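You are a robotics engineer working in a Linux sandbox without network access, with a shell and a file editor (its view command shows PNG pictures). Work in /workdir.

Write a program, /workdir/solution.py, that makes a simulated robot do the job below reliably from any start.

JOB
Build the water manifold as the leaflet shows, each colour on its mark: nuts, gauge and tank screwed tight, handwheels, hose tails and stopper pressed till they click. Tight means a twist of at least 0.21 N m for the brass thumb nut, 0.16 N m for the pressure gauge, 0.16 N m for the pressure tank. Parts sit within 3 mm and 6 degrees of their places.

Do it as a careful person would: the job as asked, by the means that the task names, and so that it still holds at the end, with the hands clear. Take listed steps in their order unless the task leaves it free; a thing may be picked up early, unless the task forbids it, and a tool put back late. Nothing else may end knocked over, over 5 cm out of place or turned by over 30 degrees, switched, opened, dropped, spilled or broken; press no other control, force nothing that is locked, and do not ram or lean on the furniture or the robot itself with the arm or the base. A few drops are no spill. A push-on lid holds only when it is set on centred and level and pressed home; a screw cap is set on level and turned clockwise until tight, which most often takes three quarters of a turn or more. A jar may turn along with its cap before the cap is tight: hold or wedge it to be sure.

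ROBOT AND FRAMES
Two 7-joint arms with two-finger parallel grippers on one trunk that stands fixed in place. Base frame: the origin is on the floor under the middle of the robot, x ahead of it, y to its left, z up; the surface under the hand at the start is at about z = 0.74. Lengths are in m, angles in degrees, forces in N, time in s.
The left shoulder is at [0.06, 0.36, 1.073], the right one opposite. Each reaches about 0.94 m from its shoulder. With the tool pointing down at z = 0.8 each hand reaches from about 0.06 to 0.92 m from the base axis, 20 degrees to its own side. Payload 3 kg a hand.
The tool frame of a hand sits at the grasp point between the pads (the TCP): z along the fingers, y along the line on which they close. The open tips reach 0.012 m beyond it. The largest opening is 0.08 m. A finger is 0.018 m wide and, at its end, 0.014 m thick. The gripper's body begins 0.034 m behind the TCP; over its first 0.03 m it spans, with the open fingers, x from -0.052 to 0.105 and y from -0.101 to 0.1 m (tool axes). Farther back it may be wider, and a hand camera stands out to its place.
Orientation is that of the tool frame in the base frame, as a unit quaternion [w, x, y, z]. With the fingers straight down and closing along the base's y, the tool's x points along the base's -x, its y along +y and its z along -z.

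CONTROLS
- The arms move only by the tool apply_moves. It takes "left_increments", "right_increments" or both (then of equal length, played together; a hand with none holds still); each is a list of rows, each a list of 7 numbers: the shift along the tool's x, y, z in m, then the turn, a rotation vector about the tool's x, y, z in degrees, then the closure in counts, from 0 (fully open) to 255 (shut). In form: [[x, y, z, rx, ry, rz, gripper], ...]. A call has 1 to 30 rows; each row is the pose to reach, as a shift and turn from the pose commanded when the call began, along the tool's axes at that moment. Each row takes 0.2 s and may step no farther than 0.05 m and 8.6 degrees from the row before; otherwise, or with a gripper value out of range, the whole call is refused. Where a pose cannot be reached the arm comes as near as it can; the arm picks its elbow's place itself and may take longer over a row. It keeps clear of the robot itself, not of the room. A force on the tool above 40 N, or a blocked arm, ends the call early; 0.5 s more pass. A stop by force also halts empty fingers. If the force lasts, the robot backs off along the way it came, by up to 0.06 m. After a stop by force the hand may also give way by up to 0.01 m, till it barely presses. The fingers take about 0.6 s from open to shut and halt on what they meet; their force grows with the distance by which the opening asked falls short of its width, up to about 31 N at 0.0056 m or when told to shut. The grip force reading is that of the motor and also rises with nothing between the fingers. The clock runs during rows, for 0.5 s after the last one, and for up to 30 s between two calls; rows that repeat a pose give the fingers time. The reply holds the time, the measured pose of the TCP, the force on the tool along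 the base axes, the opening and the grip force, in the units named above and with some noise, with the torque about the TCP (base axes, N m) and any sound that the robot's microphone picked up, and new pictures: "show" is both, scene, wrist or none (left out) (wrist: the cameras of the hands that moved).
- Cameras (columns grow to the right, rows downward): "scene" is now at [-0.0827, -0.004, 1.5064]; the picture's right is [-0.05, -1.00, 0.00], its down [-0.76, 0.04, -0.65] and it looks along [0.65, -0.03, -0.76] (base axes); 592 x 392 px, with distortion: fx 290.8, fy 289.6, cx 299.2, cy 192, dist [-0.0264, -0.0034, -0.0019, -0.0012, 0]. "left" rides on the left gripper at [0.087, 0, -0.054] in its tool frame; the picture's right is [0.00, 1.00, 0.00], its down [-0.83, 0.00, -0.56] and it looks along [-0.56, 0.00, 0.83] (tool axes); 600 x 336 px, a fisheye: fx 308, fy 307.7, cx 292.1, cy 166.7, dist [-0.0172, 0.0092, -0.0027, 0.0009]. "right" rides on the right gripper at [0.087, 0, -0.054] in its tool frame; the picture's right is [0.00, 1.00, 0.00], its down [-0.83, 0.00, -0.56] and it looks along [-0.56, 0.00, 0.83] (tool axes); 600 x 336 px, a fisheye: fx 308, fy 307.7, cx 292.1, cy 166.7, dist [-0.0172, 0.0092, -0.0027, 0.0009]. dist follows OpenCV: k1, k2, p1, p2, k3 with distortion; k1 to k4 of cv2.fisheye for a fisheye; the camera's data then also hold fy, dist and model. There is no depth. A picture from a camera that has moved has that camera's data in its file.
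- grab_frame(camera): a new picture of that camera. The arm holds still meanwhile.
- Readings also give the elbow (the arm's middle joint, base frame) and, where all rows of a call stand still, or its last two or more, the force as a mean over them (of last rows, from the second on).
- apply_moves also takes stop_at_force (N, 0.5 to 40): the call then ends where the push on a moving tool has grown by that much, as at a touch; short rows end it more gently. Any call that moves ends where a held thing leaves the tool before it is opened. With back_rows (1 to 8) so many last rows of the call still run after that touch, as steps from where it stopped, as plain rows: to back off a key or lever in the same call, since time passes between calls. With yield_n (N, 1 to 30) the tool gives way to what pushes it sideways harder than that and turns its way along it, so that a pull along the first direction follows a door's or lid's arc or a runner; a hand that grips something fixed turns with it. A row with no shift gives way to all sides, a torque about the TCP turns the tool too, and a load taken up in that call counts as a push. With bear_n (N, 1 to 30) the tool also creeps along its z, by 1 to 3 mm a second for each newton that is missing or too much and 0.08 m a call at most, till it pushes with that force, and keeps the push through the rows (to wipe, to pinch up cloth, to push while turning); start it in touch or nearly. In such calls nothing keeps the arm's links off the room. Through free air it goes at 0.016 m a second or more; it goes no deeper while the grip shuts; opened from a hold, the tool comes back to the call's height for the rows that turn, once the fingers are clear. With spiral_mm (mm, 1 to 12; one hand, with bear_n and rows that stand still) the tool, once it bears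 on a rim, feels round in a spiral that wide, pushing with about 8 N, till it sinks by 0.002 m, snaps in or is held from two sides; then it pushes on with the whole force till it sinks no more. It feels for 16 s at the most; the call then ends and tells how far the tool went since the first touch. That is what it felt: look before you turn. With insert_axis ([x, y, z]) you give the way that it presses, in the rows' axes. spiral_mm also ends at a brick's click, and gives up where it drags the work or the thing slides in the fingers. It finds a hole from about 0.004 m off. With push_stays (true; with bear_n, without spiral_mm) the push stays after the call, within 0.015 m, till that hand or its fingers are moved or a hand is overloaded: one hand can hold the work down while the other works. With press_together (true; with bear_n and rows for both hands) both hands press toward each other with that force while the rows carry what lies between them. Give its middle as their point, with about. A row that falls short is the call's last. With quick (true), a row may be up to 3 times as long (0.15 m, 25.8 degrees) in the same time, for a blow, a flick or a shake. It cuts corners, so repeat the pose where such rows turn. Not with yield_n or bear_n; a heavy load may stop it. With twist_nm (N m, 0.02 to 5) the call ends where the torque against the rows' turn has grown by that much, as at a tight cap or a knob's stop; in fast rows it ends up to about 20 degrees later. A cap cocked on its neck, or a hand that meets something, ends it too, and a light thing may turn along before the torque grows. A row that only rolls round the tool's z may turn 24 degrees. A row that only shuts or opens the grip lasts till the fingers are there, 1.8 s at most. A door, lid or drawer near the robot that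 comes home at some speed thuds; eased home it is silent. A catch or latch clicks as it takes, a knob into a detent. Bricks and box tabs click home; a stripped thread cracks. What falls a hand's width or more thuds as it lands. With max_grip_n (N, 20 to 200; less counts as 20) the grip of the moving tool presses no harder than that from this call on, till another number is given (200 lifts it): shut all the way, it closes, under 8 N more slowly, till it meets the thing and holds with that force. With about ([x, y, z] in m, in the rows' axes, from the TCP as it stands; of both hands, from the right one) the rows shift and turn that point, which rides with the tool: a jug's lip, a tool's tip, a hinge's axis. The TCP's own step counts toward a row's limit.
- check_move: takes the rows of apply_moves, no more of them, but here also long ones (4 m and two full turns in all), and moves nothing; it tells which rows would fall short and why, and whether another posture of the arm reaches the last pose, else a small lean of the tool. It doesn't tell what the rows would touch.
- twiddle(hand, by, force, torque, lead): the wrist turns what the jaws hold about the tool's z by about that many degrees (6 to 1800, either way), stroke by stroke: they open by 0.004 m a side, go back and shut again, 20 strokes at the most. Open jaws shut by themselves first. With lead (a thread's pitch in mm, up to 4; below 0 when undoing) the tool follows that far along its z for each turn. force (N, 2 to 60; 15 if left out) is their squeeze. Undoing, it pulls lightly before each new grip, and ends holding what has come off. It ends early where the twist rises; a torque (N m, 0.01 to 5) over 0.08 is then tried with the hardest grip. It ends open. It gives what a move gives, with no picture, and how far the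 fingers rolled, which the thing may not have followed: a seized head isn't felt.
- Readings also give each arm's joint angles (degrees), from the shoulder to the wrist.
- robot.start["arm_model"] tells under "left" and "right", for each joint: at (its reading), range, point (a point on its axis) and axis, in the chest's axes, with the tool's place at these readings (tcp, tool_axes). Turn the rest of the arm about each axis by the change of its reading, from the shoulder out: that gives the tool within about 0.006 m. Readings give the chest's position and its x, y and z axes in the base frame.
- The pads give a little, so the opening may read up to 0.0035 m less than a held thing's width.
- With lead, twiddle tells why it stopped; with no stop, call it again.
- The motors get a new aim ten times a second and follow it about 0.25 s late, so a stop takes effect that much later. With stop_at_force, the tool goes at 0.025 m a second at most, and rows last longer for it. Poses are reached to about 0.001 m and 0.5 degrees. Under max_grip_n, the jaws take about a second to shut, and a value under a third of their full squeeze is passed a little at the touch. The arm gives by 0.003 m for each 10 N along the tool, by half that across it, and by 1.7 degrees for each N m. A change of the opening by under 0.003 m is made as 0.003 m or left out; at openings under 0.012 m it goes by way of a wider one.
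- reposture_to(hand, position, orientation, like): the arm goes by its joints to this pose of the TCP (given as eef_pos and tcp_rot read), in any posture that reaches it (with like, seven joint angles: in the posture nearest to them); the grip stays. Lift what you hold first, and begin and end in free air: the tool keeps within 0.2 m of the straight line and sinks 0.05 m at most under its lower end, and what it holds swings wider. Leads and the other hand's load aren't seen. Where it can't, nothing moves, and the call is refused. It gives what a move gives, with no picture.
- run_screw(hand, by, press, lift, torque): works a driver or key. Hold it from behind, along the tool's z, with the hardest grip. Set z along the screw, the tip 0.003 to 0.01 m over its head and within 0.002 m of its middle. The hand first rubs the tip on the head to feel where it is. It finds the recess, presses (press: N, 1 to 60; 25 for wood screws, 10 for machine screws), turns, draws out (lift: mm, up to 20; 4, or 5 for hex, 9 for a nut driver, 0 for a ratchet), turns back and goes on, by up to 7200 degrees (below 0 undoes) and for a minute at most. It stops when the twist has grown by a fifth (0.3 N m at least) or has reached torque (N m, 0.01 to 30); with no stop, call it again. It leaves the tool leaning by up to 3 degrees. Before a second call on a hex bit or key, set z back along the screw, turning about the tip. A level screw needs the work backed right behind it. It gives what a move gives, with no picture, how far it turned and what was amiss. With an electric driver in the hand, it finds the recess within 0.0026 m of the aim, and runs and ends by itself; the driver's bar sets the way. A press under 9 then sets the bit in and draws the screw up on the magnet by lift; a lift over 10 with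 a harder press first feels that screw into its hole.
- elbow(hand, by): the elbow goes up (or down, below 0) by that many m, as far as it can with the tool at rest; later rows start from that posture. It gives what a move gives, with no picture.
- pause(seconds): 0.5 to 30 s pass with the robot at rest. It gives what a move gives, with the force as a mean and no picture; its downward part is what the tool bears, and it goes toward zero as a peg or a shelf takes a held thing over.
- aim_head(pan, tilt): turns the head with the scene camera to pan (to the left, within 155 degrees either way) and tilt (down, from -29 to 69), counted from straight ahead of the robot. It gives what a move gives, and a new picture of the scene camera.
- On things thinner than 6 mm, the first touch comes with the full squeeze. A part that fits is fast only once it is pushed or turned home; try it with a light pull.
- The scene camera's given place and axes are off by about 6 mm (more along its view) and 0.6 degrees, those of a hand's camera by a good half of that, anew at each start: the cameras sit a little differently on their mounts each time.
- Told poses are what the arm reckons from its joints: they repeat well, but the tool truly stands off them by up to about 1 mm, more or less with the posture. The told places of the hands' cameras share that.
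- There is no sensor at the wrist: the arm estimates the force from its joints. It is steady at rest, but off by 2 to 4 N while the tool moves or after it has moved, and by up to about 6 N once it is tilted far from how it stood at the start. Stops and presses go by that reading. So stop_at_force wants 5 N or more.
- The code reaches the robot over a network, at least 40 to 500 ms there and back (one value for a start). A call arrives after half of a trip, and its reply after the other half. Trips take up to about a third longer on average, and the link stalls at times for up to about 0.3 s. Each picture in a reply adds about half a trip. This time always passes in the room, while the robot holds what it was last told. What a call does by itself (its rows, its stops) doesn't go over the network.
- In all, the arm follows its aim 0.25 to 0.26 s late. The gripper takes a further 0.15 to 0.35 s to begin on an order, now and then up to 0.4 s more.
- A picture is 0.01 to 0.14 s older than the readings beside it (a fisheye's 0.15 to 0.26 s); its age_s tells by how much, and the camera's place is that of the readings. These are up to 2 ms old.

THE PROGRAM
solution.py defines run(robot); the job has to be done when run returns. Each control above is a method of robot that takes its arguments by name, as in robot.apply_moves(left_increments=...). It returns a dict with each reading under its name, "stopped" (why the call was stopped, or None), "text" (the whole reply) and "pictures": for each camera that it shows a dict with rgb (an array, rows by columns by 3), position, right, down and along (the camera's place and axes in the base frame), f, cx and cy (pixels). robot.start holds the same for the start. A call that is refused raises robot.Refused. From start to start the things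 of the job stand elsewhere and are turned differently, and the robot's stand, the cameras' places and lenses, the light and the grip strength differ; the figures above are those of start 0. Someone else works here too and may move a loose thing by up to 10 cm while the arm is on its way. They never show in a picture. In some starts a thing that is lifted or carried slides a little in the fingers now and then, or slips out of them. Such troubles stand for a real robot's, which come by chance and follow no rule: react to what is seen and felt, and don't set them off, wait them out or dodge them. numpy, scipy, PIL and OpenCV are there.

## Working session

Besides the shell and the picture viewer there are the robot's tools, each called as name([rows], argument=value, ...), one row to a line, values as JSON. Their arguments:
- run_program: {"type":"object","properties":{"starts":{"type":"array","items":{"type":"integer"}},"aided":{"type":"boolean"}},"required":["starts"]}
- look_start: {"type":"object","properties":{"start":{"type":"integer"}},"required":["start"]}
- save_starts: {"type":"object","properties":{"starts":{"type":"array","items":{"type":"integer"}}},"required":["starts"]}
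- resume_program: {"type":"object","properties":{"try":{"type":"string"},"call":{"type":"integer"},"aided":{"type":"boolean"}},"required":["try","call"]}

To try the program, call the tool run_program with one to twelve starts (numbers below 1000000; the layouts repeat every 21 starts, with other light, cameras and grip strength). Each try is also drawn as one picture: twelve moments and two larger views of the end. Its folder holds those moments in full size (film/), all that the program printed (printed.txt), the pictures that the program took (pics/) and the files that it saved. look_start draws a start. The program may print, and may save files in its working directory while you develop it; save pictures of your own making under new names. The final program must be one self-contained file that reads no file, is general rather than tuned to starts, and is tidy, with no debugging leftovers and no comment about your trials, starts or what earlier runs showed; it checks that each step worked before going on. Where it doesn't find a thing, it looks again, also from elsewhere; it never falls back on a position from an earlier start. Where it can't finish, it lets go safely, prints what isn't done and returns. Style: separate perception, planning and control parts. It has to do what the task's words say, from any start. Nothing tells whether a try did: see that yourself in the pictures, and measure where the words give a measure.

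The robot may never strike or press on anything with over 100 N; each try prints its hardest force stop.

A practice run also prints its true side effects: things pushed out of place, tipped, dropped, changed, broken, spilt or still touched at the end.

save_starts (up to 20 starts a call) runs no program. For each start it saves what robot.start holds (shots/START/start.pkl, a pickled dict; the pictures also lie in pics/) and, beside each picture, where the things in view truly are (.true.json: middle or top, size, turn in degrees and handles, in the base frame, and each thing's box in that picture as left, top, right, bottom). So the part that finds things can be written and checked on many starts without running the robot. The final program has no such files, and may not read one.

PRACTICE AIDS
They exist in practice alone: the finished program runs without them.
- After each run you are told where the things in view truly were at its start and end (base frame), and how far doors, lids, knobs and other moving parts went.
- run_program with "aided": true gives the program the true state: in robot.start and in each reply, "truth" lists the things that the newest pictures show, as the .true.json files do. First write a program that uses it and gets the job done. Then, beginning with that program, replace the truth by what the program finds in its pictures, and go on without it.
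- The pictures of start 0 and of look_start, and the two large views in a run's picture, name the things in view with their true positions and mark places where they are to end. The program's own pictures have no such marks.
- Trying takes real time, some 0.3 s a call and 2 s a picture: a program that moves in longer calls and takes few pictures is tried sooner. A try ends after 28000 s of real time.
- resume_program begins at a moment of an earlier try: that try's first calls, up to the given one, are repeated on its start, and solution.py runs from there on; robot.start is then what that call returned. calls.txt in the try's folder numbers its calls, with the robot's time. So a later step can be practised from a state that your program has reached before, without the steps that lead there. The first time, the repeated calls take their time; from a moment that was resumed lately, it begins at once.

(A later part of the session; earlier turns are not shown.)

View /workdir/v/a.png

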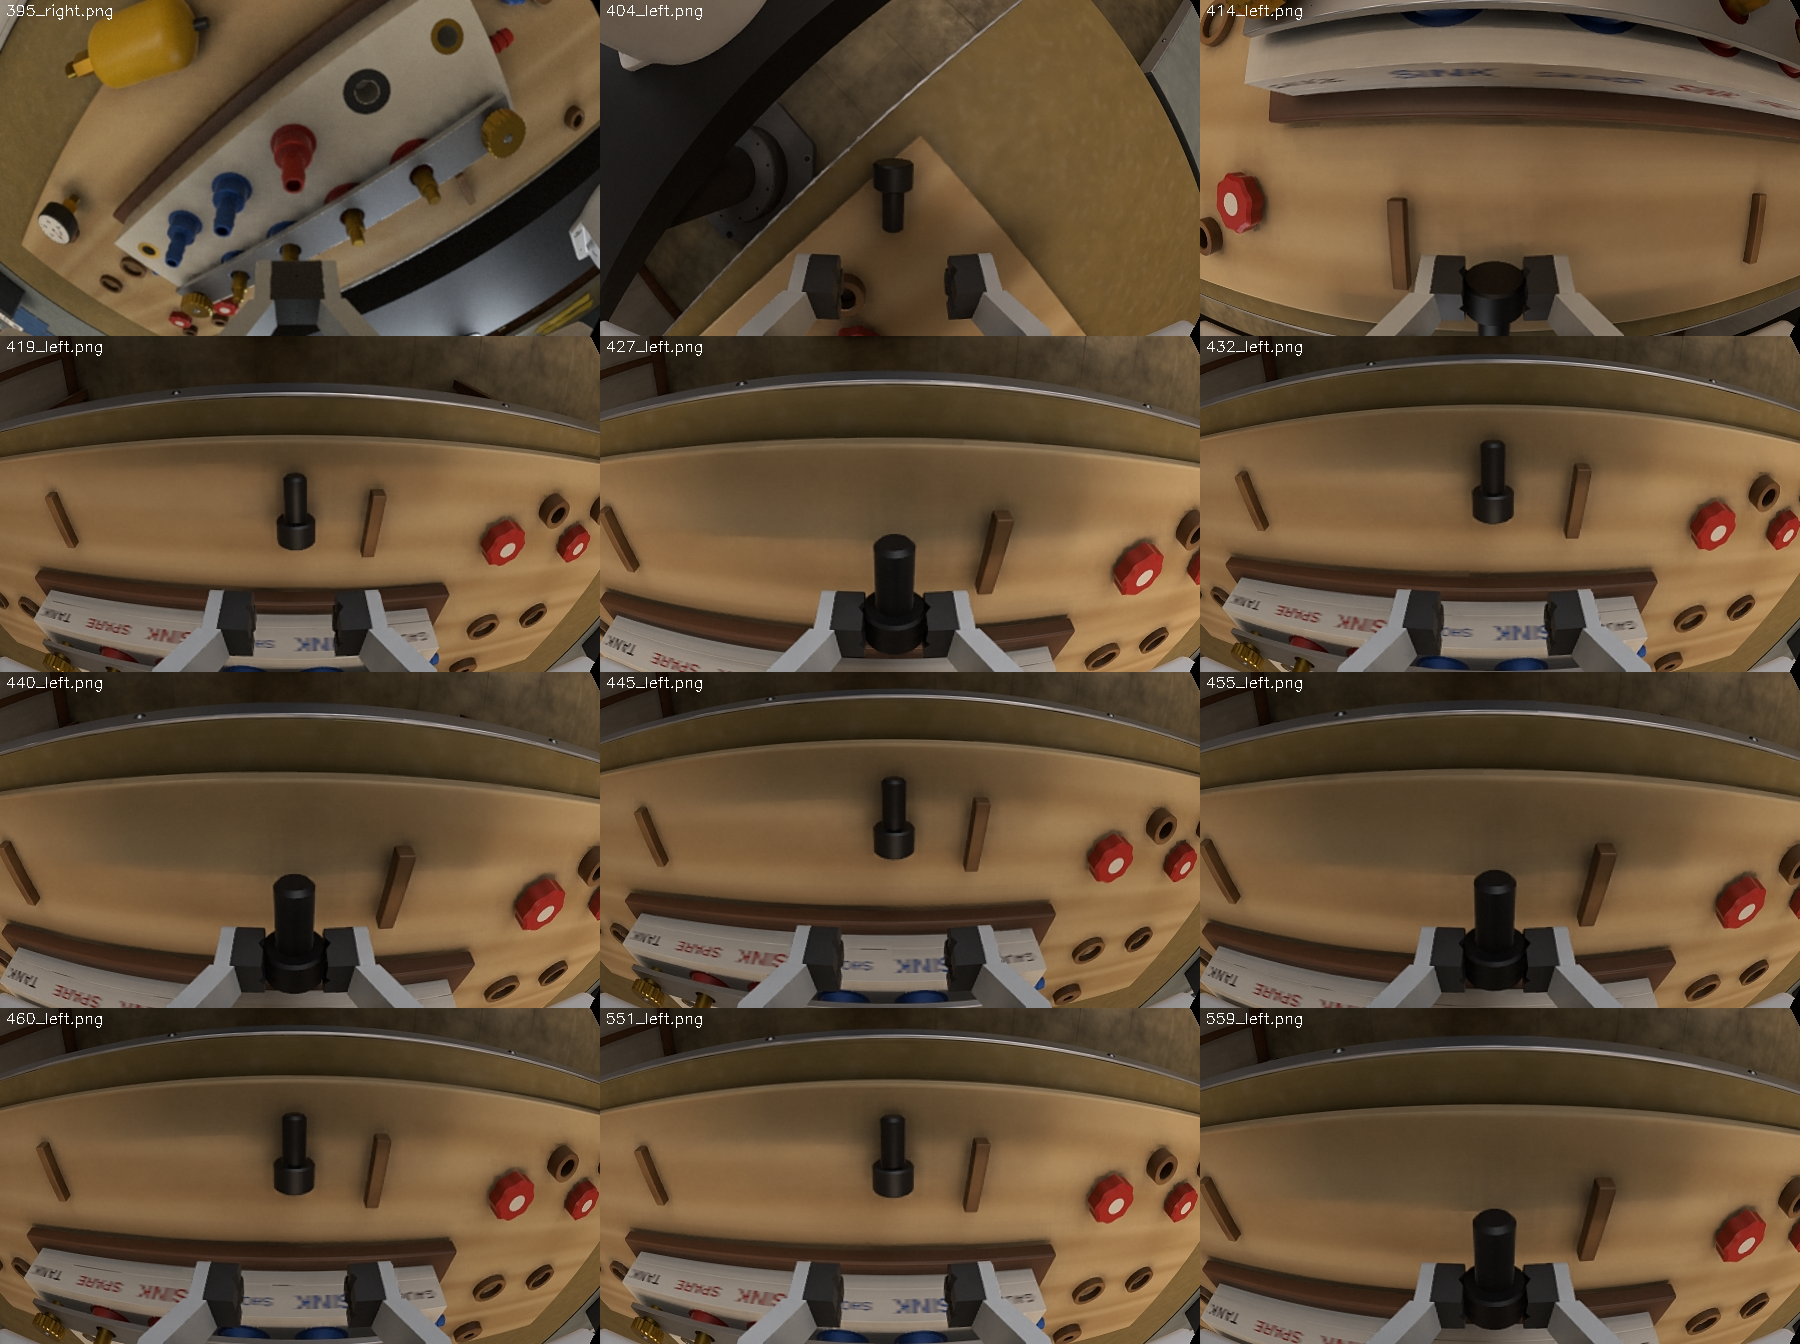

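```bash
cd /workdir && sed -n 250,619p dev/src/50_planning.py
```

```text
    return first_found(lowest_route(hand, goal, spin_change, obstacles, lane) for lane in (np.inf, MIDDLE_LANE))


def lowest_route(hand, goal, spin_change, obstacles, lane):
    """Rows that cross over to the goal within this distance of the board's middle, as low as is safe."""
    start, boxes, board = hand.tool, outer_boxes(hand), obstacles.scene.board
    best, best_room = None, LEAST_ROOM
    for level in min(start.p[2], goal.p[2]) + np.arange(0, 0.25, 0.02):
        first, last = (pose.shifted(UP * max(level - pose.p[2], 0)) for pose in (start, goal))
        entry, way_out = in_lane(first, board, lane), in_lane(last, board, lane)
        rise, inward, outward, descent = (line(a, b) if norm(a.p - b.p) else []
                                          for a, b in ((start, first), (first, entry), (way_out, last), (last, goal)))
        across = leg(entry, way_out, spin_change)
        detours = halved([first] + inward) + halved([way_out] + outward)
        room = min(*(obstacles.room(pose, boxes) for pose in halved([entry] + across)),
                   *(obstacles.room(pose, boxes, np.inf) for pose in detours))
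        if room > best_room:
            best, best_room = rise + inward + across + outward + descent, room
        if room >= TRAVEL_ROOM:
            break
    return best


def in_lane(pose, board, lane):
    across = board.local(pose.p)[0]
    return pose.shifted((np.clip(across, -lane, lane) - across) * board.x)


def halved(poses):
    """The poses, and those half-way between them."""
    return poses + [Pose((a.p + b.p) / 2, axes_from(a.z + b.z, a.y + b.y)) for a, b in zip(poses, poses[1:])]


def sticks_out(hand, joints, scene):
    """For rows of joint angles, whether the elbow or the wrist is too far out to the side."""
    lateral = hand.outward * (hand.chain.forward(joints)[3][..., 1] - scene.board.p[1])
    return lateral[:, 3:6].max(1) > np.maximum(ARM_FENCE, lateral[:, 0] + 0.05)


def forearms(hand, joints):
    """For rows of joint angles, points along the forearm's thick end, which stands out beside the wrist."""
    _, _, axes, points = hand.chain.forward(joints)
    return points[:, 5, None] - hand.outward * np.linspace(0, 80 * MM, 3)[:, None] * axes[:, 5, None]


def forearm_room(hand, poses, obstacles):
    return obstacles.forearm_room(np.vstack(forearms(hand, hand.chain.track(hand.joints, poses))))


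def keeps_posture(hand, poses, obstacles):
    """Whether the arm follows the poses within its range and clear of everything, and does not end up twisted."""
    path = hand.chain.track(hand.joints, poses)
    if obstacles and (sticks_out(hand, path, obstacles.scene).any()
                      or obstacles.forearm_room(np.vstack(forearms(hand, path))) < FOREARM_ROOM / 2):
        return False
    spare = np.minimum(path - hand.chain.range[:, 0], hand.chain.range[:, 1] - path).min()
    return spare > np.radians(2) and abs(path[-1, 2]) < np.radians(45)


def aloft(hand, pose):
    """The pose, raised so far that the arm may go by its joints there."""
    return pose.shifted(UP * max(0.96 + (hand.load.kind.radius if hand.load else 0) - pose.p[2], 0))


def swings_clear(hand, joints, obstacles):
    """Whether the hand meets nothing while all joints turn evenly to these angles."""
    places, axes, _, _ = hand.chain.forward(np.linspace(hand.joints, joints, 16))
    return all(obstacles.room(Pose(p, R), outer_boxes(hand)) >= LEAST_ROOM for p, R in zip(places, axes))


def viewpoint(hand, target, spin, distance, lean):
    """The pose from which the hand's camera looks at the target; leaning makes it look more steeply."""
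    axes = tool_axes(spin, turn(UP, spin) @ turn(LEFT, lean) @ -UP)
    return Pose(target - axes @ hand.camera.apply([0, 0, distance]), axes)


def over_slot(tool, kind):
    """The pose from which a hand looks at its load and the slot, before it goes down to this pose."""
    return tool.shifted((kind.touch - kind.entered + 22 * MM) * UP)


def beside(slot, block):
    """The shift from a slot at an end of the block to the bare top next to it."""
    return 15 * MM * np.sign(slot.x) * block.x


def marks_in_sight(hand, tool, block):
    """How many of the marks that the plate leaves bare the hand's camera would see."""
    marks = block.apply([[x * MM, TAIL_ROW * MM, 0] for x in (-END_X, *PORT_XS, END_X)])
    right, down, along = (tool @ hand.camera).local(marks).T
    return ((np.abs(right) < 1.2 * along) & (-0.55 * along < down) & (down < 0.25 * along)).sum()


def parking_pose(hand):
    return Pose([0.54, 0.4 * hand.outward, 1.22], tool_axes(-20 * hand.outward))


def overview_pose(hand, attempt):
    return Pose([0.4 + 0.05 * (attempt % 2), (0.15 - 0.1 * (attempt % 3)) * hand.outward, 1.06], tool_axes())


def survey_poses(hand, block, attempt):
    """Poses that show the block from several sides, and then the hand's half of the bench."""
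    side, aside = hand.outward, (0, 0.04, -0.04)[attempt % 3]
    return [viewpoint(hand, np.array([block.p[0] + x, block.p[1] + side * (y + aside), z]), side * spin, distance, lean)
            for x, y, z, spin, distance, lean in SURVEY_STATIONS]


class Planner:
    """Chooses the next pose from the state of the scene and the hands."""

    def __init__(self, scene, hands):
        self.scene, self.hands = scene, hands
        self.refused, self.onward_costs = [], {}

    def start_afresh(self):
        self.refused, self.onward_costs = [], {}

    def refuse(self, aim):
        """Keeps later plans away from a pose that did not work."""
        self.refused.append(aim)
        self.onward_costs = {}

    def other(self, hand):
        return self.hands[1 - self.hands.index(hand)]

    def slot_for(self, kind):
        return next(slot for slot in SLOTS if slot.kind is kind and slot not in self.scene.filled)

    def within_reach(self, aims):
        """The aims that their hands can take, each with the cost of getting there."""
        found = []
        for hand in self.hands:
            own = [aim for aim in aims if aim.hand is hand
                   and not any(bad.hand is hand and bad.tool.is_near(aim.tool, 25 * MM, 10) for bad in self.refused)]
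            if own:
                now, joints_now, swivels = hand.tool, hand.joints, [aim.swivel for aim in own]
                joints_there, solved_there = hand.chain.solve([aim.tool for aim in own], swivels)
                solved_there &= ~sticks_out(hand, joints_there, self.scene)
                joints_short, solved_short = hand.chain.solve([aim.tool.backed(HOVER) for aim in own], swivels)
                solved_both, arms = solved_there & solved_short, forearms(hand, joints_there)
                for aim, joints, solved, forearm in zip(own, joints_short, solved_both, arms):
                    wrist = aim.tool.backed(0.2).p
                    crossing = max(-hand.outward * wrist[1], -hand.outward * aim.tool.p[1] - 0.08)
                    folding = FOLDED - norm((wrist - hand.chain.shoulder)[:2])
                    if solved and wrist[0] > 0.2 and folding < 0.023 and crossing < 0.28:
                        travel = 3 * norm(aim.tool.p - now.p) + 0.6 * abs(joints[6] - joints_now[6])
                        strain = 30 * max(crossing, 0) + np.interp(folding, (-0.017, 0, 0.003), (0, 4, 50))
                        found.append(aim.dearer(travel + slant_of(aim.tool) / 5 + strain, forearm=forearm))
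        return sorted(found, key=lambda aim: aim.cost)

    @staticmethod
    def with_room(aim, obstacles, short=0.0):
        """The aim with a cost for its lack of room, or None if it has too little; the hand may stop a little short."""
        room = obstacles.room(aim.tool.shifted(short * UP), swept_hand(aim.opening))
        if room < LEAST_ROOM or (arm_room := obstacles.forearm_room(aim.forearm)) < AMPLE_ROOM:
            return None
        return aim.dearer((1.5 * max(AMPLE_ROOM - room, 0) + FOREARM_ROOM - arm_room) / MM)

    def best(self, aims, complete):
        """The cheapest of the aims once `complete` has added what else each costs, or has ruled it out."""
        best = None
        for aim in self.within_reach(aims):
            if best and aim.cost >= best.cost:
                break
            best = cheapest([best, complete(aim)])
        return best

    def fetch(self, kind):
        """The grip on a part of this kind, or else on a part that is in the way of one; None if there is neither."""
        wanted = [body for body in self.scene.loose if body.kind is kind]
        if aim := cheapest(self.grip(body) for body in wanted):
            return aim
        for body in wanted:
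            distances = {other: cdist(body.skin[::9], other.skin[::9]).min()
                         for other in self.scene.loose if other is not body}
            near = sorted((other for other in distances if distances[other] < 0.12), key=distances.get)
            for away in [[other] for other in near] + [near]:
                if self.grip(body, away) and (aim := cheapest(self.grip(other, wanted=False) for other in away)):
                    return aim
        return None

    def grip(self, body, away=(), wanted=True):
        """The best grip on a loose part, as if the parts `away` were gone; a wanted one should lead on to its slot."""
        if any(lies_on(other, body) for other in self.scene.loose if other is not body and other not in away):
            return None
        obstacles, slot = Obstacles(self.scene, body, *away), self.slot_for(body.kind)
        carrying = 10 * norm(slot.pose(self.scene.block, 0).p - body.centre)

        def complete(aim):
            choices = []
            for (back, short, cost), (slack, extra) in itertools.product(GRIP_DEPTHS, GRIP_SLACKS):
                if not choices or choices[-1].cost > aim.cost + cost + extra:
                    tool, width = aim.tool.shifted(back * MM * unit(UP - aim.tool.y[2] * aim.tool.y)), aim.opening
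                    load = Load(body.kind, tool.inverse() @ body.pose, width)
                    choice = aim.dearer(cost + extra, tool=tool, load=load, opening=opening_for(width, slack * MM))
                    choice = self.with_room(choice, obstacles, short * MM)
                    shut = tool.shifted(short * MM * UP), hand_boxes(width)[:FINGER_BOXES]
                    if choice and pinches_cleanly(load) and obstacles.room(*shut) > MM:
                        choices.append(cheapest(choices + [choice]))
            if not choices:
                return None
            return choices[-1].dearer(self.onward_cost(aim.hand, choices[-1].load) if wanted else 0)

        def off_balance(tool):
            return 800 * max(norm((tool.p - body.centre)[:2]) - 0.03, 0)

        aims = [Aim(hand, tool, width, carrying + off_balance(tool), body=body)
                for tool, width in grip_poses(body) for hand in self.hands]
        return self.best(aims + self.swivelled(aims, obstacles), complete)

    def swivelled(self, aims, obstacles):
        """Those of the aims that leave the forearm little room, with the elbow in a place that may leave it more."""
        cramped = {aim.tool for aim in self.within_reach(aims) if obstacles.forearm_room(aim.forearm) < FOREARM_ROOM}
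        return [aim.dearer(4, swivel=RAISING_SWIVEL) for aim in aims if aim.tool in cramped]

    def nudge(self, body):
        """The aims between which shut fingertips push a cramped part to where it can be gripped, or None."""
        everything, others = Obstacles(self.scene), Obstacles(self.scene, body)
        standing = others.standing[norm(others.standing - body.centre) < 0.3]
        choices = []
        for distance, (point, direction) in itertools.product((0.05, 0.08, 0.12, 0.18), pushes(body)):
            shifts = np.linspace(0, distance, 6)[:, None] * direction
            way = [pushed(body, point, shift) for shift in shifts]
            gaps = [cdist(step.skin[::4], standing).min(initial=1) for step in way]
            if min(gaps) < min(gaps[0] - MM, 5 * MM) or not self.scene.in_zone(way[-1].centre):
                continue

            def end_of(aim):
                return replace(aim, tool=aim.tool.shifted(shifts[-1] + 8 * MM * direction), body=way[-1])

            def complete(aim):
                clear = all(self.with_room(replace(aim, tool=aim.tool.shifted(shift)), others) for shift in shifts)
                return self.with_room(aim, everything) if clear and self.within_reach([end_of(aim)]) else None

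            tools = fingertip_poses(body, point, direction)
            aim = self.best([Aim(hand, tool, 0, body=body) for tool in tools for hand in self.hands], complete)
            if aim and (grip := self.grip(way[-1], [body], wanted=False)):
                choices.append((grip.cost + aim.cost / 2 + 100 * distance, aim, end_of(aim)))
        return min(choices, key=lambda choice: choice[0])[1:] if choices else None

    def onward_cost(self, hand, load):
        """What it takes to get a part from this grip into its slot."""
        key = (hand, load.kind, *np.round(np.r_[load.pose.p / (4 * MM), 8 * load.pose.z]).astype(int))
        if key not in self.onward_costs:
            if seating := self.seating(hand, load):
                self.onward_costs[key] = slant_of(seating.tool) / 3 + EDGE_ON_COST * load.is_edge_on
            elif meeting := self.hand_over(hand, load):
                self.onward_costs[key] = HAND_OVER_COST + meeting[1].cost
            else:
                self.onward_costs[key] = SET_DOWN_COST if ways_to_rest(load) else 3 * SET_DOWN_COST
        return self.onward_costs[key]

    def seating(self, hand, load):
        """The pose in which the hand has put its load into the slot, or None."""
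        kind = load.kind
        if angle_between(load.pose.z, -UP) > (8 if kind.is_tippy else 32):
            return None
        slot, obstacles = self.slot_for(kind), Obstacles(self.scene)
        seat = slot.pose(self.scene.block, kind.entered)
        aims = [Aim(hand, seat.turned(turn(UP, yaw)) @ load.pose.inverse(), opening_for(load.width, slack * MM), cost)
                for yaw in range(0, 360, 180 if kind is PLATE else 15) for slack, cost in ((14, 0), (7, 2))]

        def complete(aim):
            if kind.is_tippy:
                joints, solved = hand.chain.solve([aim.tool, aim.tool.shifted(1.5 * beside(slot, self.scene.block))])
                if not solved.all() or hand.chain.roll_range(joints[0])[1] < FIRST_STROKE:
                    return None
            sight = marks_in_sight(hand, over_slot(aim.tool, kind), self.scene.block)
            return self.with_room(aim.dearer(4 / 2 ** sight), obstacles, 2 * MM)

        return self.best(aims, complete)

    def taking_poses(self, load):
        """Poses in the holder's tool frame in which the other hand can take the load by its head, with their cost."""
        height, width, _ = load.kind.grips[0]
        axis = load.pose.z
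        across = np.cross(axis, UP) if 20 < angle_between(axis, UP) < 160 else LEFT
        holder = np.vstack([hand_boxes(load.width)[:FINGER_BOXES], swept_hand(opening_for(load.width, 10 * MM))])
        opening = opening_for(width * MM, 14 * MM)
        for azimuth in (0, 180, 90, 270):
            for back in np.arange(0, min(load.kind.length + 4 * MM - height * MM, 7 * MM), 3 * MM):
                tool = Pose(load.pose.p + (height * MM + back) * axis, axes_from(-axis, turn(axis, azimuth) @ across))
                room = box_distance(tool.apply(hand_skin(width * MM, opening)), holder)
                if room >= 1.5 * LEAST_ROOM:
                    taken = Load(load.kind, tool.inverse() @ load.pose, width * MM)
                    yield tool, opening, taken, (back + 2 * max(AMPLE_ROOM - room, 0)) / MM
                if room >= AMPLE_ROOM:
                    break

    def hand_over(self, giver, load):
        """The aims of both hands at which the other takes the load so that it can seat it, or None."""
        if load.kind is PLATE or angle_between(load.pose.z, -UP) < 60:
            return None
        taker, obstacles, pairs = self.other(giver), Obstacles(self.scene), []
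        for relative, opening, taken, cost in self.taking_poses(load):
            if not self.seating(taker, taken):
                continue
            onward = UP - relative.z
            below = np.cross(onward, UP + relative.z if norm(UP + relative.z) > 0.3 else AHEAD)
            for x, z, twist in itertools.product((0, 0.08), (0.95, 1.0, 1.05), (0, -30, 30, 90, -90, 180)):
                toward = -giver.outward * LEFT
                axes = axes_from(toward, turn(toward, twist) @ np.cross(toward, -UP)) @ axes_from(onward, below).T
                tool = Pose([np.clip(self.scene.board.p[0] - 0.07, 0.42, 0.5) + x, 0, z], axes)
                extra = cost + 40 * (x + z - 0.95) + abs(twist) / 15
                pairs.append((Aim(giver, tool, opening_for(load.width, 10 * MM), extra),
                              Aim(taker, tool @ relative, opening, extra, taken)))
        in_reach = {aim.tool for aim in self.within_reach([aim for pair in pairs for aim in pair])}
        for give, take in sorted(pairs, key=lambda pair: pair[0].cost):
            needs = ((give.tool, np.vstack([swept_hand(give.opening), load.box])),
                     (take.tool, swept_hand(take.opening)))
            if {give.tool, take.tool} <= in_reach and all(obstacles.room(*need) >= TRAVEL_ROOM for need in needs):
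                return give, take
        return None

    def resting_place(self, hand, load):
        """The pose in which the hand has set its load down on a free spot from which it can go on, or None."""
        scene, kind, obstacles = self.scene, load.kind, Obstacles(self.scene)
        grip, opening = load.pose.inverse(), opening_for(load.width, 10 * MM)
        if kind is PLATE:
            cradled = [Body(kind, scene.board @ flat_pose(IN_CRADLES, yaw)) for yaw in (0, 180)]
            return cheapest(self.within_reach([Aim(hand, body.pose @ grip, opening, body=body) for body in cradled]))
        others = np.array([body.centre for body in scene.loose] + [scene.block.p])
        grid = scene.board.apply([[x * MM, y * MM, 0] for x in range(-390, 391, 30) for y in range(-130, 131, 26)])
        ways = [flat_pose((0, 0, 0), spin) @ body.pose for body in ways_to_rest(load) for spin in range(0, 360, 45)]
        aims = []
        for spot in grid[cdist(grid[:, :2], obstacles.standing[::5, :2]).min(1) > 0.03]:
            crowding = 60 * (np.maximum(0.13 - norm(others - spot), 0).sum() + max(abs(spot[1]) - 0.18, 0))
            for way in ways:
                body = Body(kind, way.shifted(spot))
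                aims.append(Aim(hand, body.pose @ grip, opening, crowding + 30 * (body.tilt > 170), body=body))
        trials, box = itertools.count(), box_round(kind.skin)

        def complete(aim):
            around = box_distance(aim.body.pose.local(obstacles.points), box)
            if around < AMPLE_ROOM or not self.with_room(aim, obstacles, MM):
                return None
            aim = aim.dearer(max(TRAVEL_ROOM - around, 0) / MM)
            return aim if next(trials) > 150 or self.leads_on(aim.body, obstacles) else aim.dearer(SET_DOWN_COST)

        return self.best(aims, complete)

    def leads_on(self, body, obstacles):
        """Whether a nearly upright hand can take the part in a grip that leads on to its slot."""
        aims = [Aim(hand, tool, opening_for(width, 16 * MM), load=Load(body.kind, tool.inverse() @ body.pose, width))
                for tool, width in grip_poses(body) if slant_of(tool) < 12 for hand in self.hands]
        return any(self.with_room(aim, obstacles, 8 * MM) and self.onward_cost(aim.hand, aim.load) < SET_DOWN_COST
                   for aim in self.within_reach(aims))

    def over(self, slot, height, opening):
        """An upright hand over the slot, with its TCP at this height over the block, or None."""
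        spot, obstacles = slot.pose(self.scene.block, height).p, Obstacles(self.scene, slot)
        aims = [Aim(hand, Pose(spot, tool_axes(spin)), opening, 20 * norm(hand.tool.p - spot))
                for hand in self.hands for spin in range(0, 360, 10)]
        return self.best(aims, lambda aim: self.with_room(aim, obstacles))

    def lookouts(self, spot):
        """Aims of an empty hand that show a spot from its left and from its right."""
        obstacles, aims, spot = Obstacles(self.scene), [], np.r_[spot[:2], BOARD_TOP]

        def if_clear(aim):
            return aim if obstacles.room(aim.tool, hand_boxes(aim.opening)) >= TRAVEL_ROOM else None

        for target in (spot + 0.07 * LEFT, spot - 0.07 * LEFT):
            choices = [Aim(hand, viewpoint(hand, target, spin, distance, lean), hand.gap, abs(spin) / 20 - lean / 2)
                       for hand in self.hands if not hand.load and (not aims or hand is aims[0].hand)
                       for spin, distance, lean in itertools.product((0, -45, 45), (0.24, 0.29), (20, 10, 0))]
            if aim := self.best(choices, if_clear):
                aims.append(aim)
        return aims
```

```bash
cd /workdir && sed -n 1,250p dev/src/50_planning.py; cat dev/build.py; ls dev
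```

```text
# ======================================================================================
# Planning: grips, hand-overs, resting places and routes (costs are in seconds)
# ======================================================================================

LEAST_ROOM, AMPLE_ROOM, TRAVEL_ROOM = 2 * MM, 7 * MM, 15 * MM
FENCE = 0.59               # how far the hands may go to either side of the board's middle
ARM_FENCE = 0.48           # and how far the elbows and wrists may
MIDDLE_LANE = 0.33         # within this distance a hand can turn as it likes
FOREARM_RADIUS, FOREARM_ROOM = 56 * MM, 25 * MM
RAISING_SWIVEL = -30       # brings the elbow inward and the forearm's thick end up
FOLDED = 0.303             # with the wrist any nearer to the shoulder's axis, the elbow is at its end
HOVER = 70 * MM
ROW_SHIFT, ROW_TURN, ROW_ROLL = 45 * MM, 8.0, 23.0
FIRST_STROKE = 170         # degrees by which a tippy part is screwed in before the hand lets go
HAND_OVER_COST, EDGE_ON_COST, SET_DOWN_COST = 20, 35, 60

# By how many mm a grip is raised, by how many more the fingertips may be stopped by what lies beneath, and the cost.
GRIP_DEPTHS = ((0, 0, 0), (2, 0, 0.4), (4, 0, 1.6), (6, 0, 3.6), (7.5, 0, 5.6), (9, 0, 8), (9, 2.5, 70))
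GRIP_SLACKS = ((16, 0), (9, 3), (5, 8))   # by how many mm the fingers open wider than the part, and the cost

# Where a hand looks, ahead of the block and outward from it, at what height, and with what spin, distance and lean.
SURVEY_STATIONS = (
    (-0.01, 0, BLOCK_TOP, 0, 0.28, 0), (0, 0.02, BLOCK_TOP, -80, 0.26, 0), (0, 0.06, BLOCK_TOP, 80, 0.28, 10),
    (0, 0.04, BLOCK_TOP, 0, 0.22, 25), (-0.13, 0.05, BOARD_TOP, 0, 0.28, 25), (-0.10, 0.32, BOARD_TOP, 0, 0.28, 25),
    (0.04, 0.32, BOARD_TOP, 0, 0.28, 10), (0.17, 0.32, BOARD_TOP, 0, 0.3, 0), (0.18, 0.08, BOARD_TOP, 0, 0.3, 0))


@dataclass
class Load:
    """A held part: its pose in the tool frame, and its width between the fingers."""
    kind: Kind
    pose: Pose
    width: float
    doubtful: bool = False     # whether it has proved to be somewhere else

    @property
    def box(self):
        return box_round(self.pose.apply(self.kind.skin))

    @property
    def is_edge_on(self):
        """Whether the hand's camera sees it so much from the side that it cannot tell where its axis is."""
        return self.pose.z[0] < -0.2


@dataclass
class Aim:
    """A pose for a hand and the opening of its fingers there."""
    hand: "Hand"
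    tool: Pose
    opening: float
    cost: float = 0.0
    load: Load = None          # what the hand will hold once it shuts there
    body: Body = None          # the loose part that this is
    swivel: float = 0.0        # of the upper arm
    forearm: np.ndarray = None

    def dearer(self, cost, **changes):
        return replace(self, cost=self.cost + cost, **changes)


def cheapest(aims):
    return min(filter(None, aims), key=lambda aim: aim.cost, default=None)


def first_found(results):
    return next(filter(None, results), None)


def swept_hand(opening):
    """The room that the hand needs to come and go along its own axis."""
    boxes = hand_boxes(opening)
    boxes[:, 2, 0] = boxes[:, 2, 0].min() - HOVER
    return boxes


def gripping_hand(width, opening):
    """The boxes of an open hand, and those of its fingers when they are shut on this width."""
    return np.vstack([hand_boxes(width)[:FINGER_BOXES], hand_boxes(opening)])


@cache
def hand_skin(width, opening):
    return np.vstack([cuboid(GREY, *box / MM, spacing=5 if i < 2 * FINGER_BOXES else 12).skin
                      for i, box in enumerate(gripping_hand(width, opening))])


def box_distance(points, boxes):
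    """The least distance between the points and the boxes; zero if a point lies inside."""
    squares = np.zeros((len(boxes), len(points)))
    for values, (low, high) in zip(points.T, boxes.transpose(1, 2, 0)[..., None]):
        squares += (values - np.minimum(np.maximum(values, low), high)) ** 2
    return np.sqrt(squares.min(initial=1))


class Obstacles:
    """Everything on the bench, as points."""

    def __init__(self, scene, *without):
        self.scene = scene
        self.points = np.vstack([body.skin for body in scene.bodies(*without) + [Body(BOARD_RIM, scene.board)]])

    @property
    def standing(self):
        return self.points[self.points[:, 2] > BOARD_TOP + MM]

    def room(self, tool, boxes, fence=FENCE):
        """How far boxes in the tool frame stay off everything. The floor is known best, so its gap counts more."""
        corners = tool.apply(box_corners(boxes).reshape(-1, 3))
        fenced = corners[(corners[:, 2] < 1.05) | (np.abs(corners[:, 1]) > 0.55)]
        bounds = min((corners[:, 2] - self.scene.floor(corners)).min(),
                     fence - np.abs(self.scene.board.local(fenced)[:, 0]).max(initial=0))
        if bounds < 0:
            return bounds
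        near = ((self.points > corners.min(0) - TRAVEL_ROOM) & (self.points < corners.max(0) + TRAVEL_ROOM)).all(1)
        return min(3 * bounds, box_distance(tool.local(self.points[near]), boxes), TRAVEL_ROOM)

    def forearm_room(self, centres):
        """How far a forearm through these points stays off everything."""
        lowest = centres[:, 2].min()
        near = self.points[self.points[:, 2] > lowest - FOREARM_RADIUS - FOREARM_ROOM]
        return min(cdist(centres, near).min(initial=lowest - BOARD_TOP) - FOREARM_RADIUS, FOREARM_ROOM)


def lies_on(upper, lower):
    if norm(upper.centre - lower.centre) > upper.kind.radius + lower.kind.radius:
        return False
    above, below = np.nonzero(cdist(upper.skin[:, :2], lower.skin[:, :2]) < 2 * MM)
    return len(above) > 20 and (upper.skin[above, 2] - lower.skin[below, 2]).mean() > 4 * MM


def plate_grips(pose):
    for roll, shift in itertools.product((0, -7, 7, -12, 12), (0, -52, 52)):
        yield pose.apply([shift * MM, 0, 6 * MM]), turn(pose.x, roll) @ -pose.z, turn(pose.x, roll) @ pose.y, 32


def side_grips(body):
    pose = body.pose
    beneath = swing(UP, pose.z) @ AHEAD if body.tilt % 180 < 1 else unit(pose.z[2] * pose.z - UP)
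    for azimuth in range(0, 360, 15):
        closing = np.cross(pose.z, turn(pose.z, azimuth) @ beneath)
        for height, width, slants in body.kind.grips:
            for slant in {*slants, np.clip(round(body.tilt), min(slants), max(slants))}:
                yield pose.p + height * MM * pose.z, turn(closing, -slant) @ -pose.z, closing, width


def end_grips(body):
    if body.kind.flat_ends and 50 < body.tilt < 130:
        axis = body.pose.z
        closing = unit(axis * [1, 1, 0]) if abs(axis[2]) < 0.25 else axis
        for roll, aside in itertools.product(range(-45, 46, 15), (0, -4, 4)):
            pointing = turn(closing, roll) @ unit(closing[2] * closing - UP)
            place = body.centre + aside * MM * np.cross(closing, pointing)
            yield place, pointing, closing, body.kind.length / MM + 15 * norm(closing - axis)


def grip_poses(body):
    """Poses of a hand that could take the body from above, with the width between its fingers."""
    grips = plate_grips(body.pose) if body.kind is PLATE else [*side_grips(body), *end_grips(body)]
    return [(Pose(place, axes_from(pointing, sign * closing)), width * MM)
            for place, pointing, closing, width in grips if -pointing[2] > np.cos(np.radians(50)) for sign in (1, -1)]


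def ways_to_rest(load):
    """The load on a level top at the origin, in each way that keeps the hand clear of it; a disc may hover a little."""
    axis, corners = tool_axes() @ load.pose.z, box_corners(hand_boxes(load.width + 10 * MM)).reshape(-1, 3)
    rotations = [swing(axis, turn(UP, heading(axis)) @ turn(LEFT, tilt) @ UP)
                 for tilt in load.kind.rests if abs(angle_between(axis, UP) - tilt) < 48]
    bodies = [resting(load.kind, rotation @ tool_axes() @ load.pose.R, (0, 0), 0) for rotation in rotations]
    lifts = [max(-body.pose.apply(load.pose.local(corners))[:, 2].min(), 0) for body in bodies]
    return [Body(body.kind, body.pose.shifted(lift * UP))
            for body, lift in zip(bodies, lifts) if lift <= 3.5 * MM * load.kind.is_disc]


def pinches_cleanly(load):
    """Whether only the pads meet the part when the hand shuts on it, and neither of them passes over the plate."""
    if load.kind is PLATE and load.pose.apply(PLATE_EDGES)[:, 2].max() > FINGER_REACH - 2.4 * MM:
        return False
    points = load.pose.apply(load.kind.skin)
    return box_distance(points, swept_hand(load.width + 2 * MM)) > 0


def pushes(body):
    """Points on the axis of a loose part and level directions in which it could be pushed there."""
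    directions = [turn(UP, heading(body.pose.z) + angle) @ AHEAD for angle in (0, 90, 180, 270)]
    ends = body.pose.apply(np.outer((0.13, 0.87), body.kind.length * UP)) if 50 < body.tilt < 130 else ()
    return [*((body.centre, direction) for direction in directions), *itertools.product(ends, directions[1::2])]


def pushed(body, point, shift):
    """Where the part ends up as a point on its axis is pushed along; its other end trails behind."""
    arm = 2 * (point - body.centre)
    swivel = heading(arm + shift) - heading(arm) if norm(arm) > MM else 0
    return Body(body.kind, body.pose.turned(turn(UP, swivel), point).shifted(shift))


def fingertip_poses(body, point, direction):
    """Poses of a shut hand whose tips stand just behind the part, ready for a push."""
    local = flat_pose(point, heading(direction)).local(body.skin)
    tips = point + (local[np.abs(local[:, 1]) < 15 * MM, 0].min() - 20 * MM) * direction
    tips[2] = max(min(point[2], body.centre[2]) - 5 * MM, body.skin[:, 2].min() + 4 * MM)
    leaning = [turn(turn(UP, azimuth) @ direction, 15) @ -UP for azimuth in range(0, 360, 45)]
    return [Pose(tips, tool_axes(heading(direction) + spin, pointing)).backed(FINGER_REACH)
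            for spin in range(0, 360, 90) for pointing in [-UP, *leaning]]


def slant_of(tool):
    return angle_between(tool.z, -UP)


def opening_for(width, slack):
    return min(width + slack, WIDEST_OPENING)


def leg(start, goal, spin_change):
    """Rows from one pose to another, with the spare spin as a quick roll half-way."""
    spin, tilt = spin_of(start.R), 1.3 * angle_between(start.z, goal.z)
    count = 2 * int(np.ceil(max(norm(goal.p - start.p) / ROW_SHIFT, tilt / (0.8 * ROW_TURN), 1) / 2))
    limit = count * 0.8 * (ROW_TURN - tilt / count)
    roll = spin_change - np.clip(spin_change, -limit, limit)
    rolls = int(np.ceil(abs(roll) / ROW_ROLL))
    stations = [(t, 0) for t in range(1, count // 2 + 1)] + [(count // 2, i / rolls) for i in range(1, rolls + 1)] \
        + [(t, 1) for t in range(count // 2 + 1, count + 1)]
    return [Pose(start.p + (goal.p - start.p) * t / count,
                 tool_axes(spin + (spin_change - roll) * t / count + roll * rolled,
                           start.z + (goal.z - start.z) * t / count))
            for t, rolled in stations]


def line(start, goal, step=ROW_SHIFT):
    """Rows straight from one pose to a near one."""
    rotation = Rotation.from_matrix(goal.R @ start.R.T).as_rotvec()
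    count = int(np.ceil(max(norm(goal.p - start.p) / step, np.degrees(norm(rotation)) / ROW_TURN, 1)))
    return [start.turned(spun(t * rotation)).shifted(t * (goal.p - start.p)) for t in np.arange(1, count + 1) / count]


def outer_boxes(hand):
    return np.vstack([hand_boxes(hand.gap), *([hand.load.box] if hand.load else [])])


def route(hand, goal, obstacles=None):
    """Rows that take a hand to the goal, if need be by way of the middle of the bench; None if there is no way."""
    if hand.tool.is_near(goal, 20 * MM, 20):
        return line(hand.tool, goal)
    spin_change = hand.chain.spin_change(hand.joints, hand.tool, goal)
    if not obstacles:
        return leg(hand.tool, goal, spin_change)
    return first_found(lowest_route(hand, goal, spin_change, obstacles, lane) for lane in (np.inf, MIDDLE_LANE))
"""build.py dev [resume=path] [stop=name] [extra=file] | release"""
import sys,glob,re
opts=dict(a.split('=') for a in sys.argv[2:])
src=''.join(open(f).read() for f in sorted(glob.glob('/workdir/dev/src/*.py')))
if sys.argv[1]=='release':
    src='\n'.join(l for l in src.split('\n') if not l.endswith('#DBG'))
else:
    src+=open('/workdir/dev/debug.py').read()+'RESUME, STOP_AT, MAXSET = %r, %r, %s\n'%(opts.get('resume'),opts.get('stop'),opts.get('maxset',99))
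    if 'resume' in opts: src=src.replace('    assembler = Assembler(robot)\n','    assembler = None\n')
    if 'extra' in opts: src+=open(opts['extra']).read()
compile(src,'solution.py','exec'); open(opts.get('out','/workdir/solution.py'),'w').write(src); print(len(src.split('\n')),'lines')
ba.py
ba2.py
base.py
build.py
c1.py
cache_006_0.pkl
cache_006_1.pkl
cache_006_10.pkl
cache_006_13.pkl
cache_006_15.pkl
cache_006_16.pkl
cache_006_3.pkl
cache_006_4.pkl
cache_006_5.pkl
cache_006_6.pkl
cache_006_7.pkl
cache_006_9.pkl
cache_007_10.pkl
cache_007_13.pkl
cache_007_15.pkl
cal0.pkl
cal1.pkl
cal10.pkl
cal13.pkl
cal15.pkl
cal16.pkl
cal3.pkl
cal4.pkl
cal5.pkl
cal6.pkl
cal7.pkl
cal7_10.pkl
cal7_13.pkl
cal7_15.pkl
cal9.pkl
debug.py
e1.py
e2.py
e3.py
ed.py
endpics.py
hard_loads.pkl
ik1.py
lib.py
loads_017_start0.pkl
loads_017_start17.pkl
loads_017_start5.pkl
loads_017_start6.pkl
loads_017_start8.pkl
loads_017_start9.pkl
loads_018_start12.pkl
loads_018_start16.pkl
loads_018_start18.pkl
loads_018_start19.pkl
loads_018_start3.pkl
loads_018_start5.pkl
loads_022_start25.pkl
loads_022_start33.pkl
loads_022_start38.pkl
loads_022_start40.pkl
loads_022_start42.pkl
loads_022_start47.pkl
loads_022_start51.pkl
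loads_022_start58.pkl
loads_022_start59.pkl
loads_022_start63.pkl
loads_022_start67.pkl
loads_022_start68.pkl
loads_023_start22.pkl
loads_023_start25.pkl
loads_023_start28.pkl
loads_023_start32.pkl
loads_023_start44.pkl
loads_023_start73.pkl
loads_024_start49.pkl
loads_024_start55.pkl
loads_024_start56.pkl
loads_024_start57.pkl
loads_024_start61.pkl
loads_024_start79.pkl
loads_025_start25.pkl
loads_025_start44.pkl
loads_025_start49.pkl
loads_025_start57.pkl
loads_025_start73.pkl
loads_025_start79.pkl
loads_026_start100.pkl
loads_026_start89.pkl
loads_026_start91.pkl
loads_026_start93.pkl
loads_026_start95.pkl
loads_026_start99.pkl
loads_027_start111.pkl
loads_027_start112.pkl
loads_027_start113.pkl
loads_027_start114.pkl
loads_027_start117.pkl
loads_027_start121.pkl
m1.py
m2.py
m3.py
mk.sh
nut_loads.pkl
o1.py
pp.py
release_v34.py
release_v35.py
rows_loads.pkl
rv.py
scene0.pkl
scene1.pkl
scene10.pkl
scene11.pkl
scene12.pkl
scene13.pkl
scene14.pkl
scene15.pkl
scene16.pkl
scene17.pkl
scene19.pkl
scene2.pkl
scene3.pkl
scene4.pkl
scene5.pkl
scene6.pkl
scene7.pkl
scene8.pkl
scene9.pkl
sheet.py
show_load.py
src
src_ctx2
src_v14
src_v16
src_v18
src_v23
src_v24pre
src_v26
src_v27
src_v27pre
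src_v30
src_v31
src_v33
src_v33b
src_v34
src_v35
swivel.py
t1.py
t2.py
t3.py
t4.py
t5.py
t6.py
t7.py
t8.py
t9.py
t_all.py
t_blk.py
t_cal.py
t_col.py
t_col2.py
t_det.py
t_det2.py
t_ik.py
t_job.py
t_last.py
t_leaf.py
t_load.py
t_loads.py
t_loads2.py
t_loads3.py
t_loads4.py
t_loads5.py
t_new.py
t_plan.py
t_post.py
t_shape.py
t_slot.py
t_why.py
t_y.py
tankviews.pkl
x1.py
x2.py
x3.py
x4.py
x5.py
```

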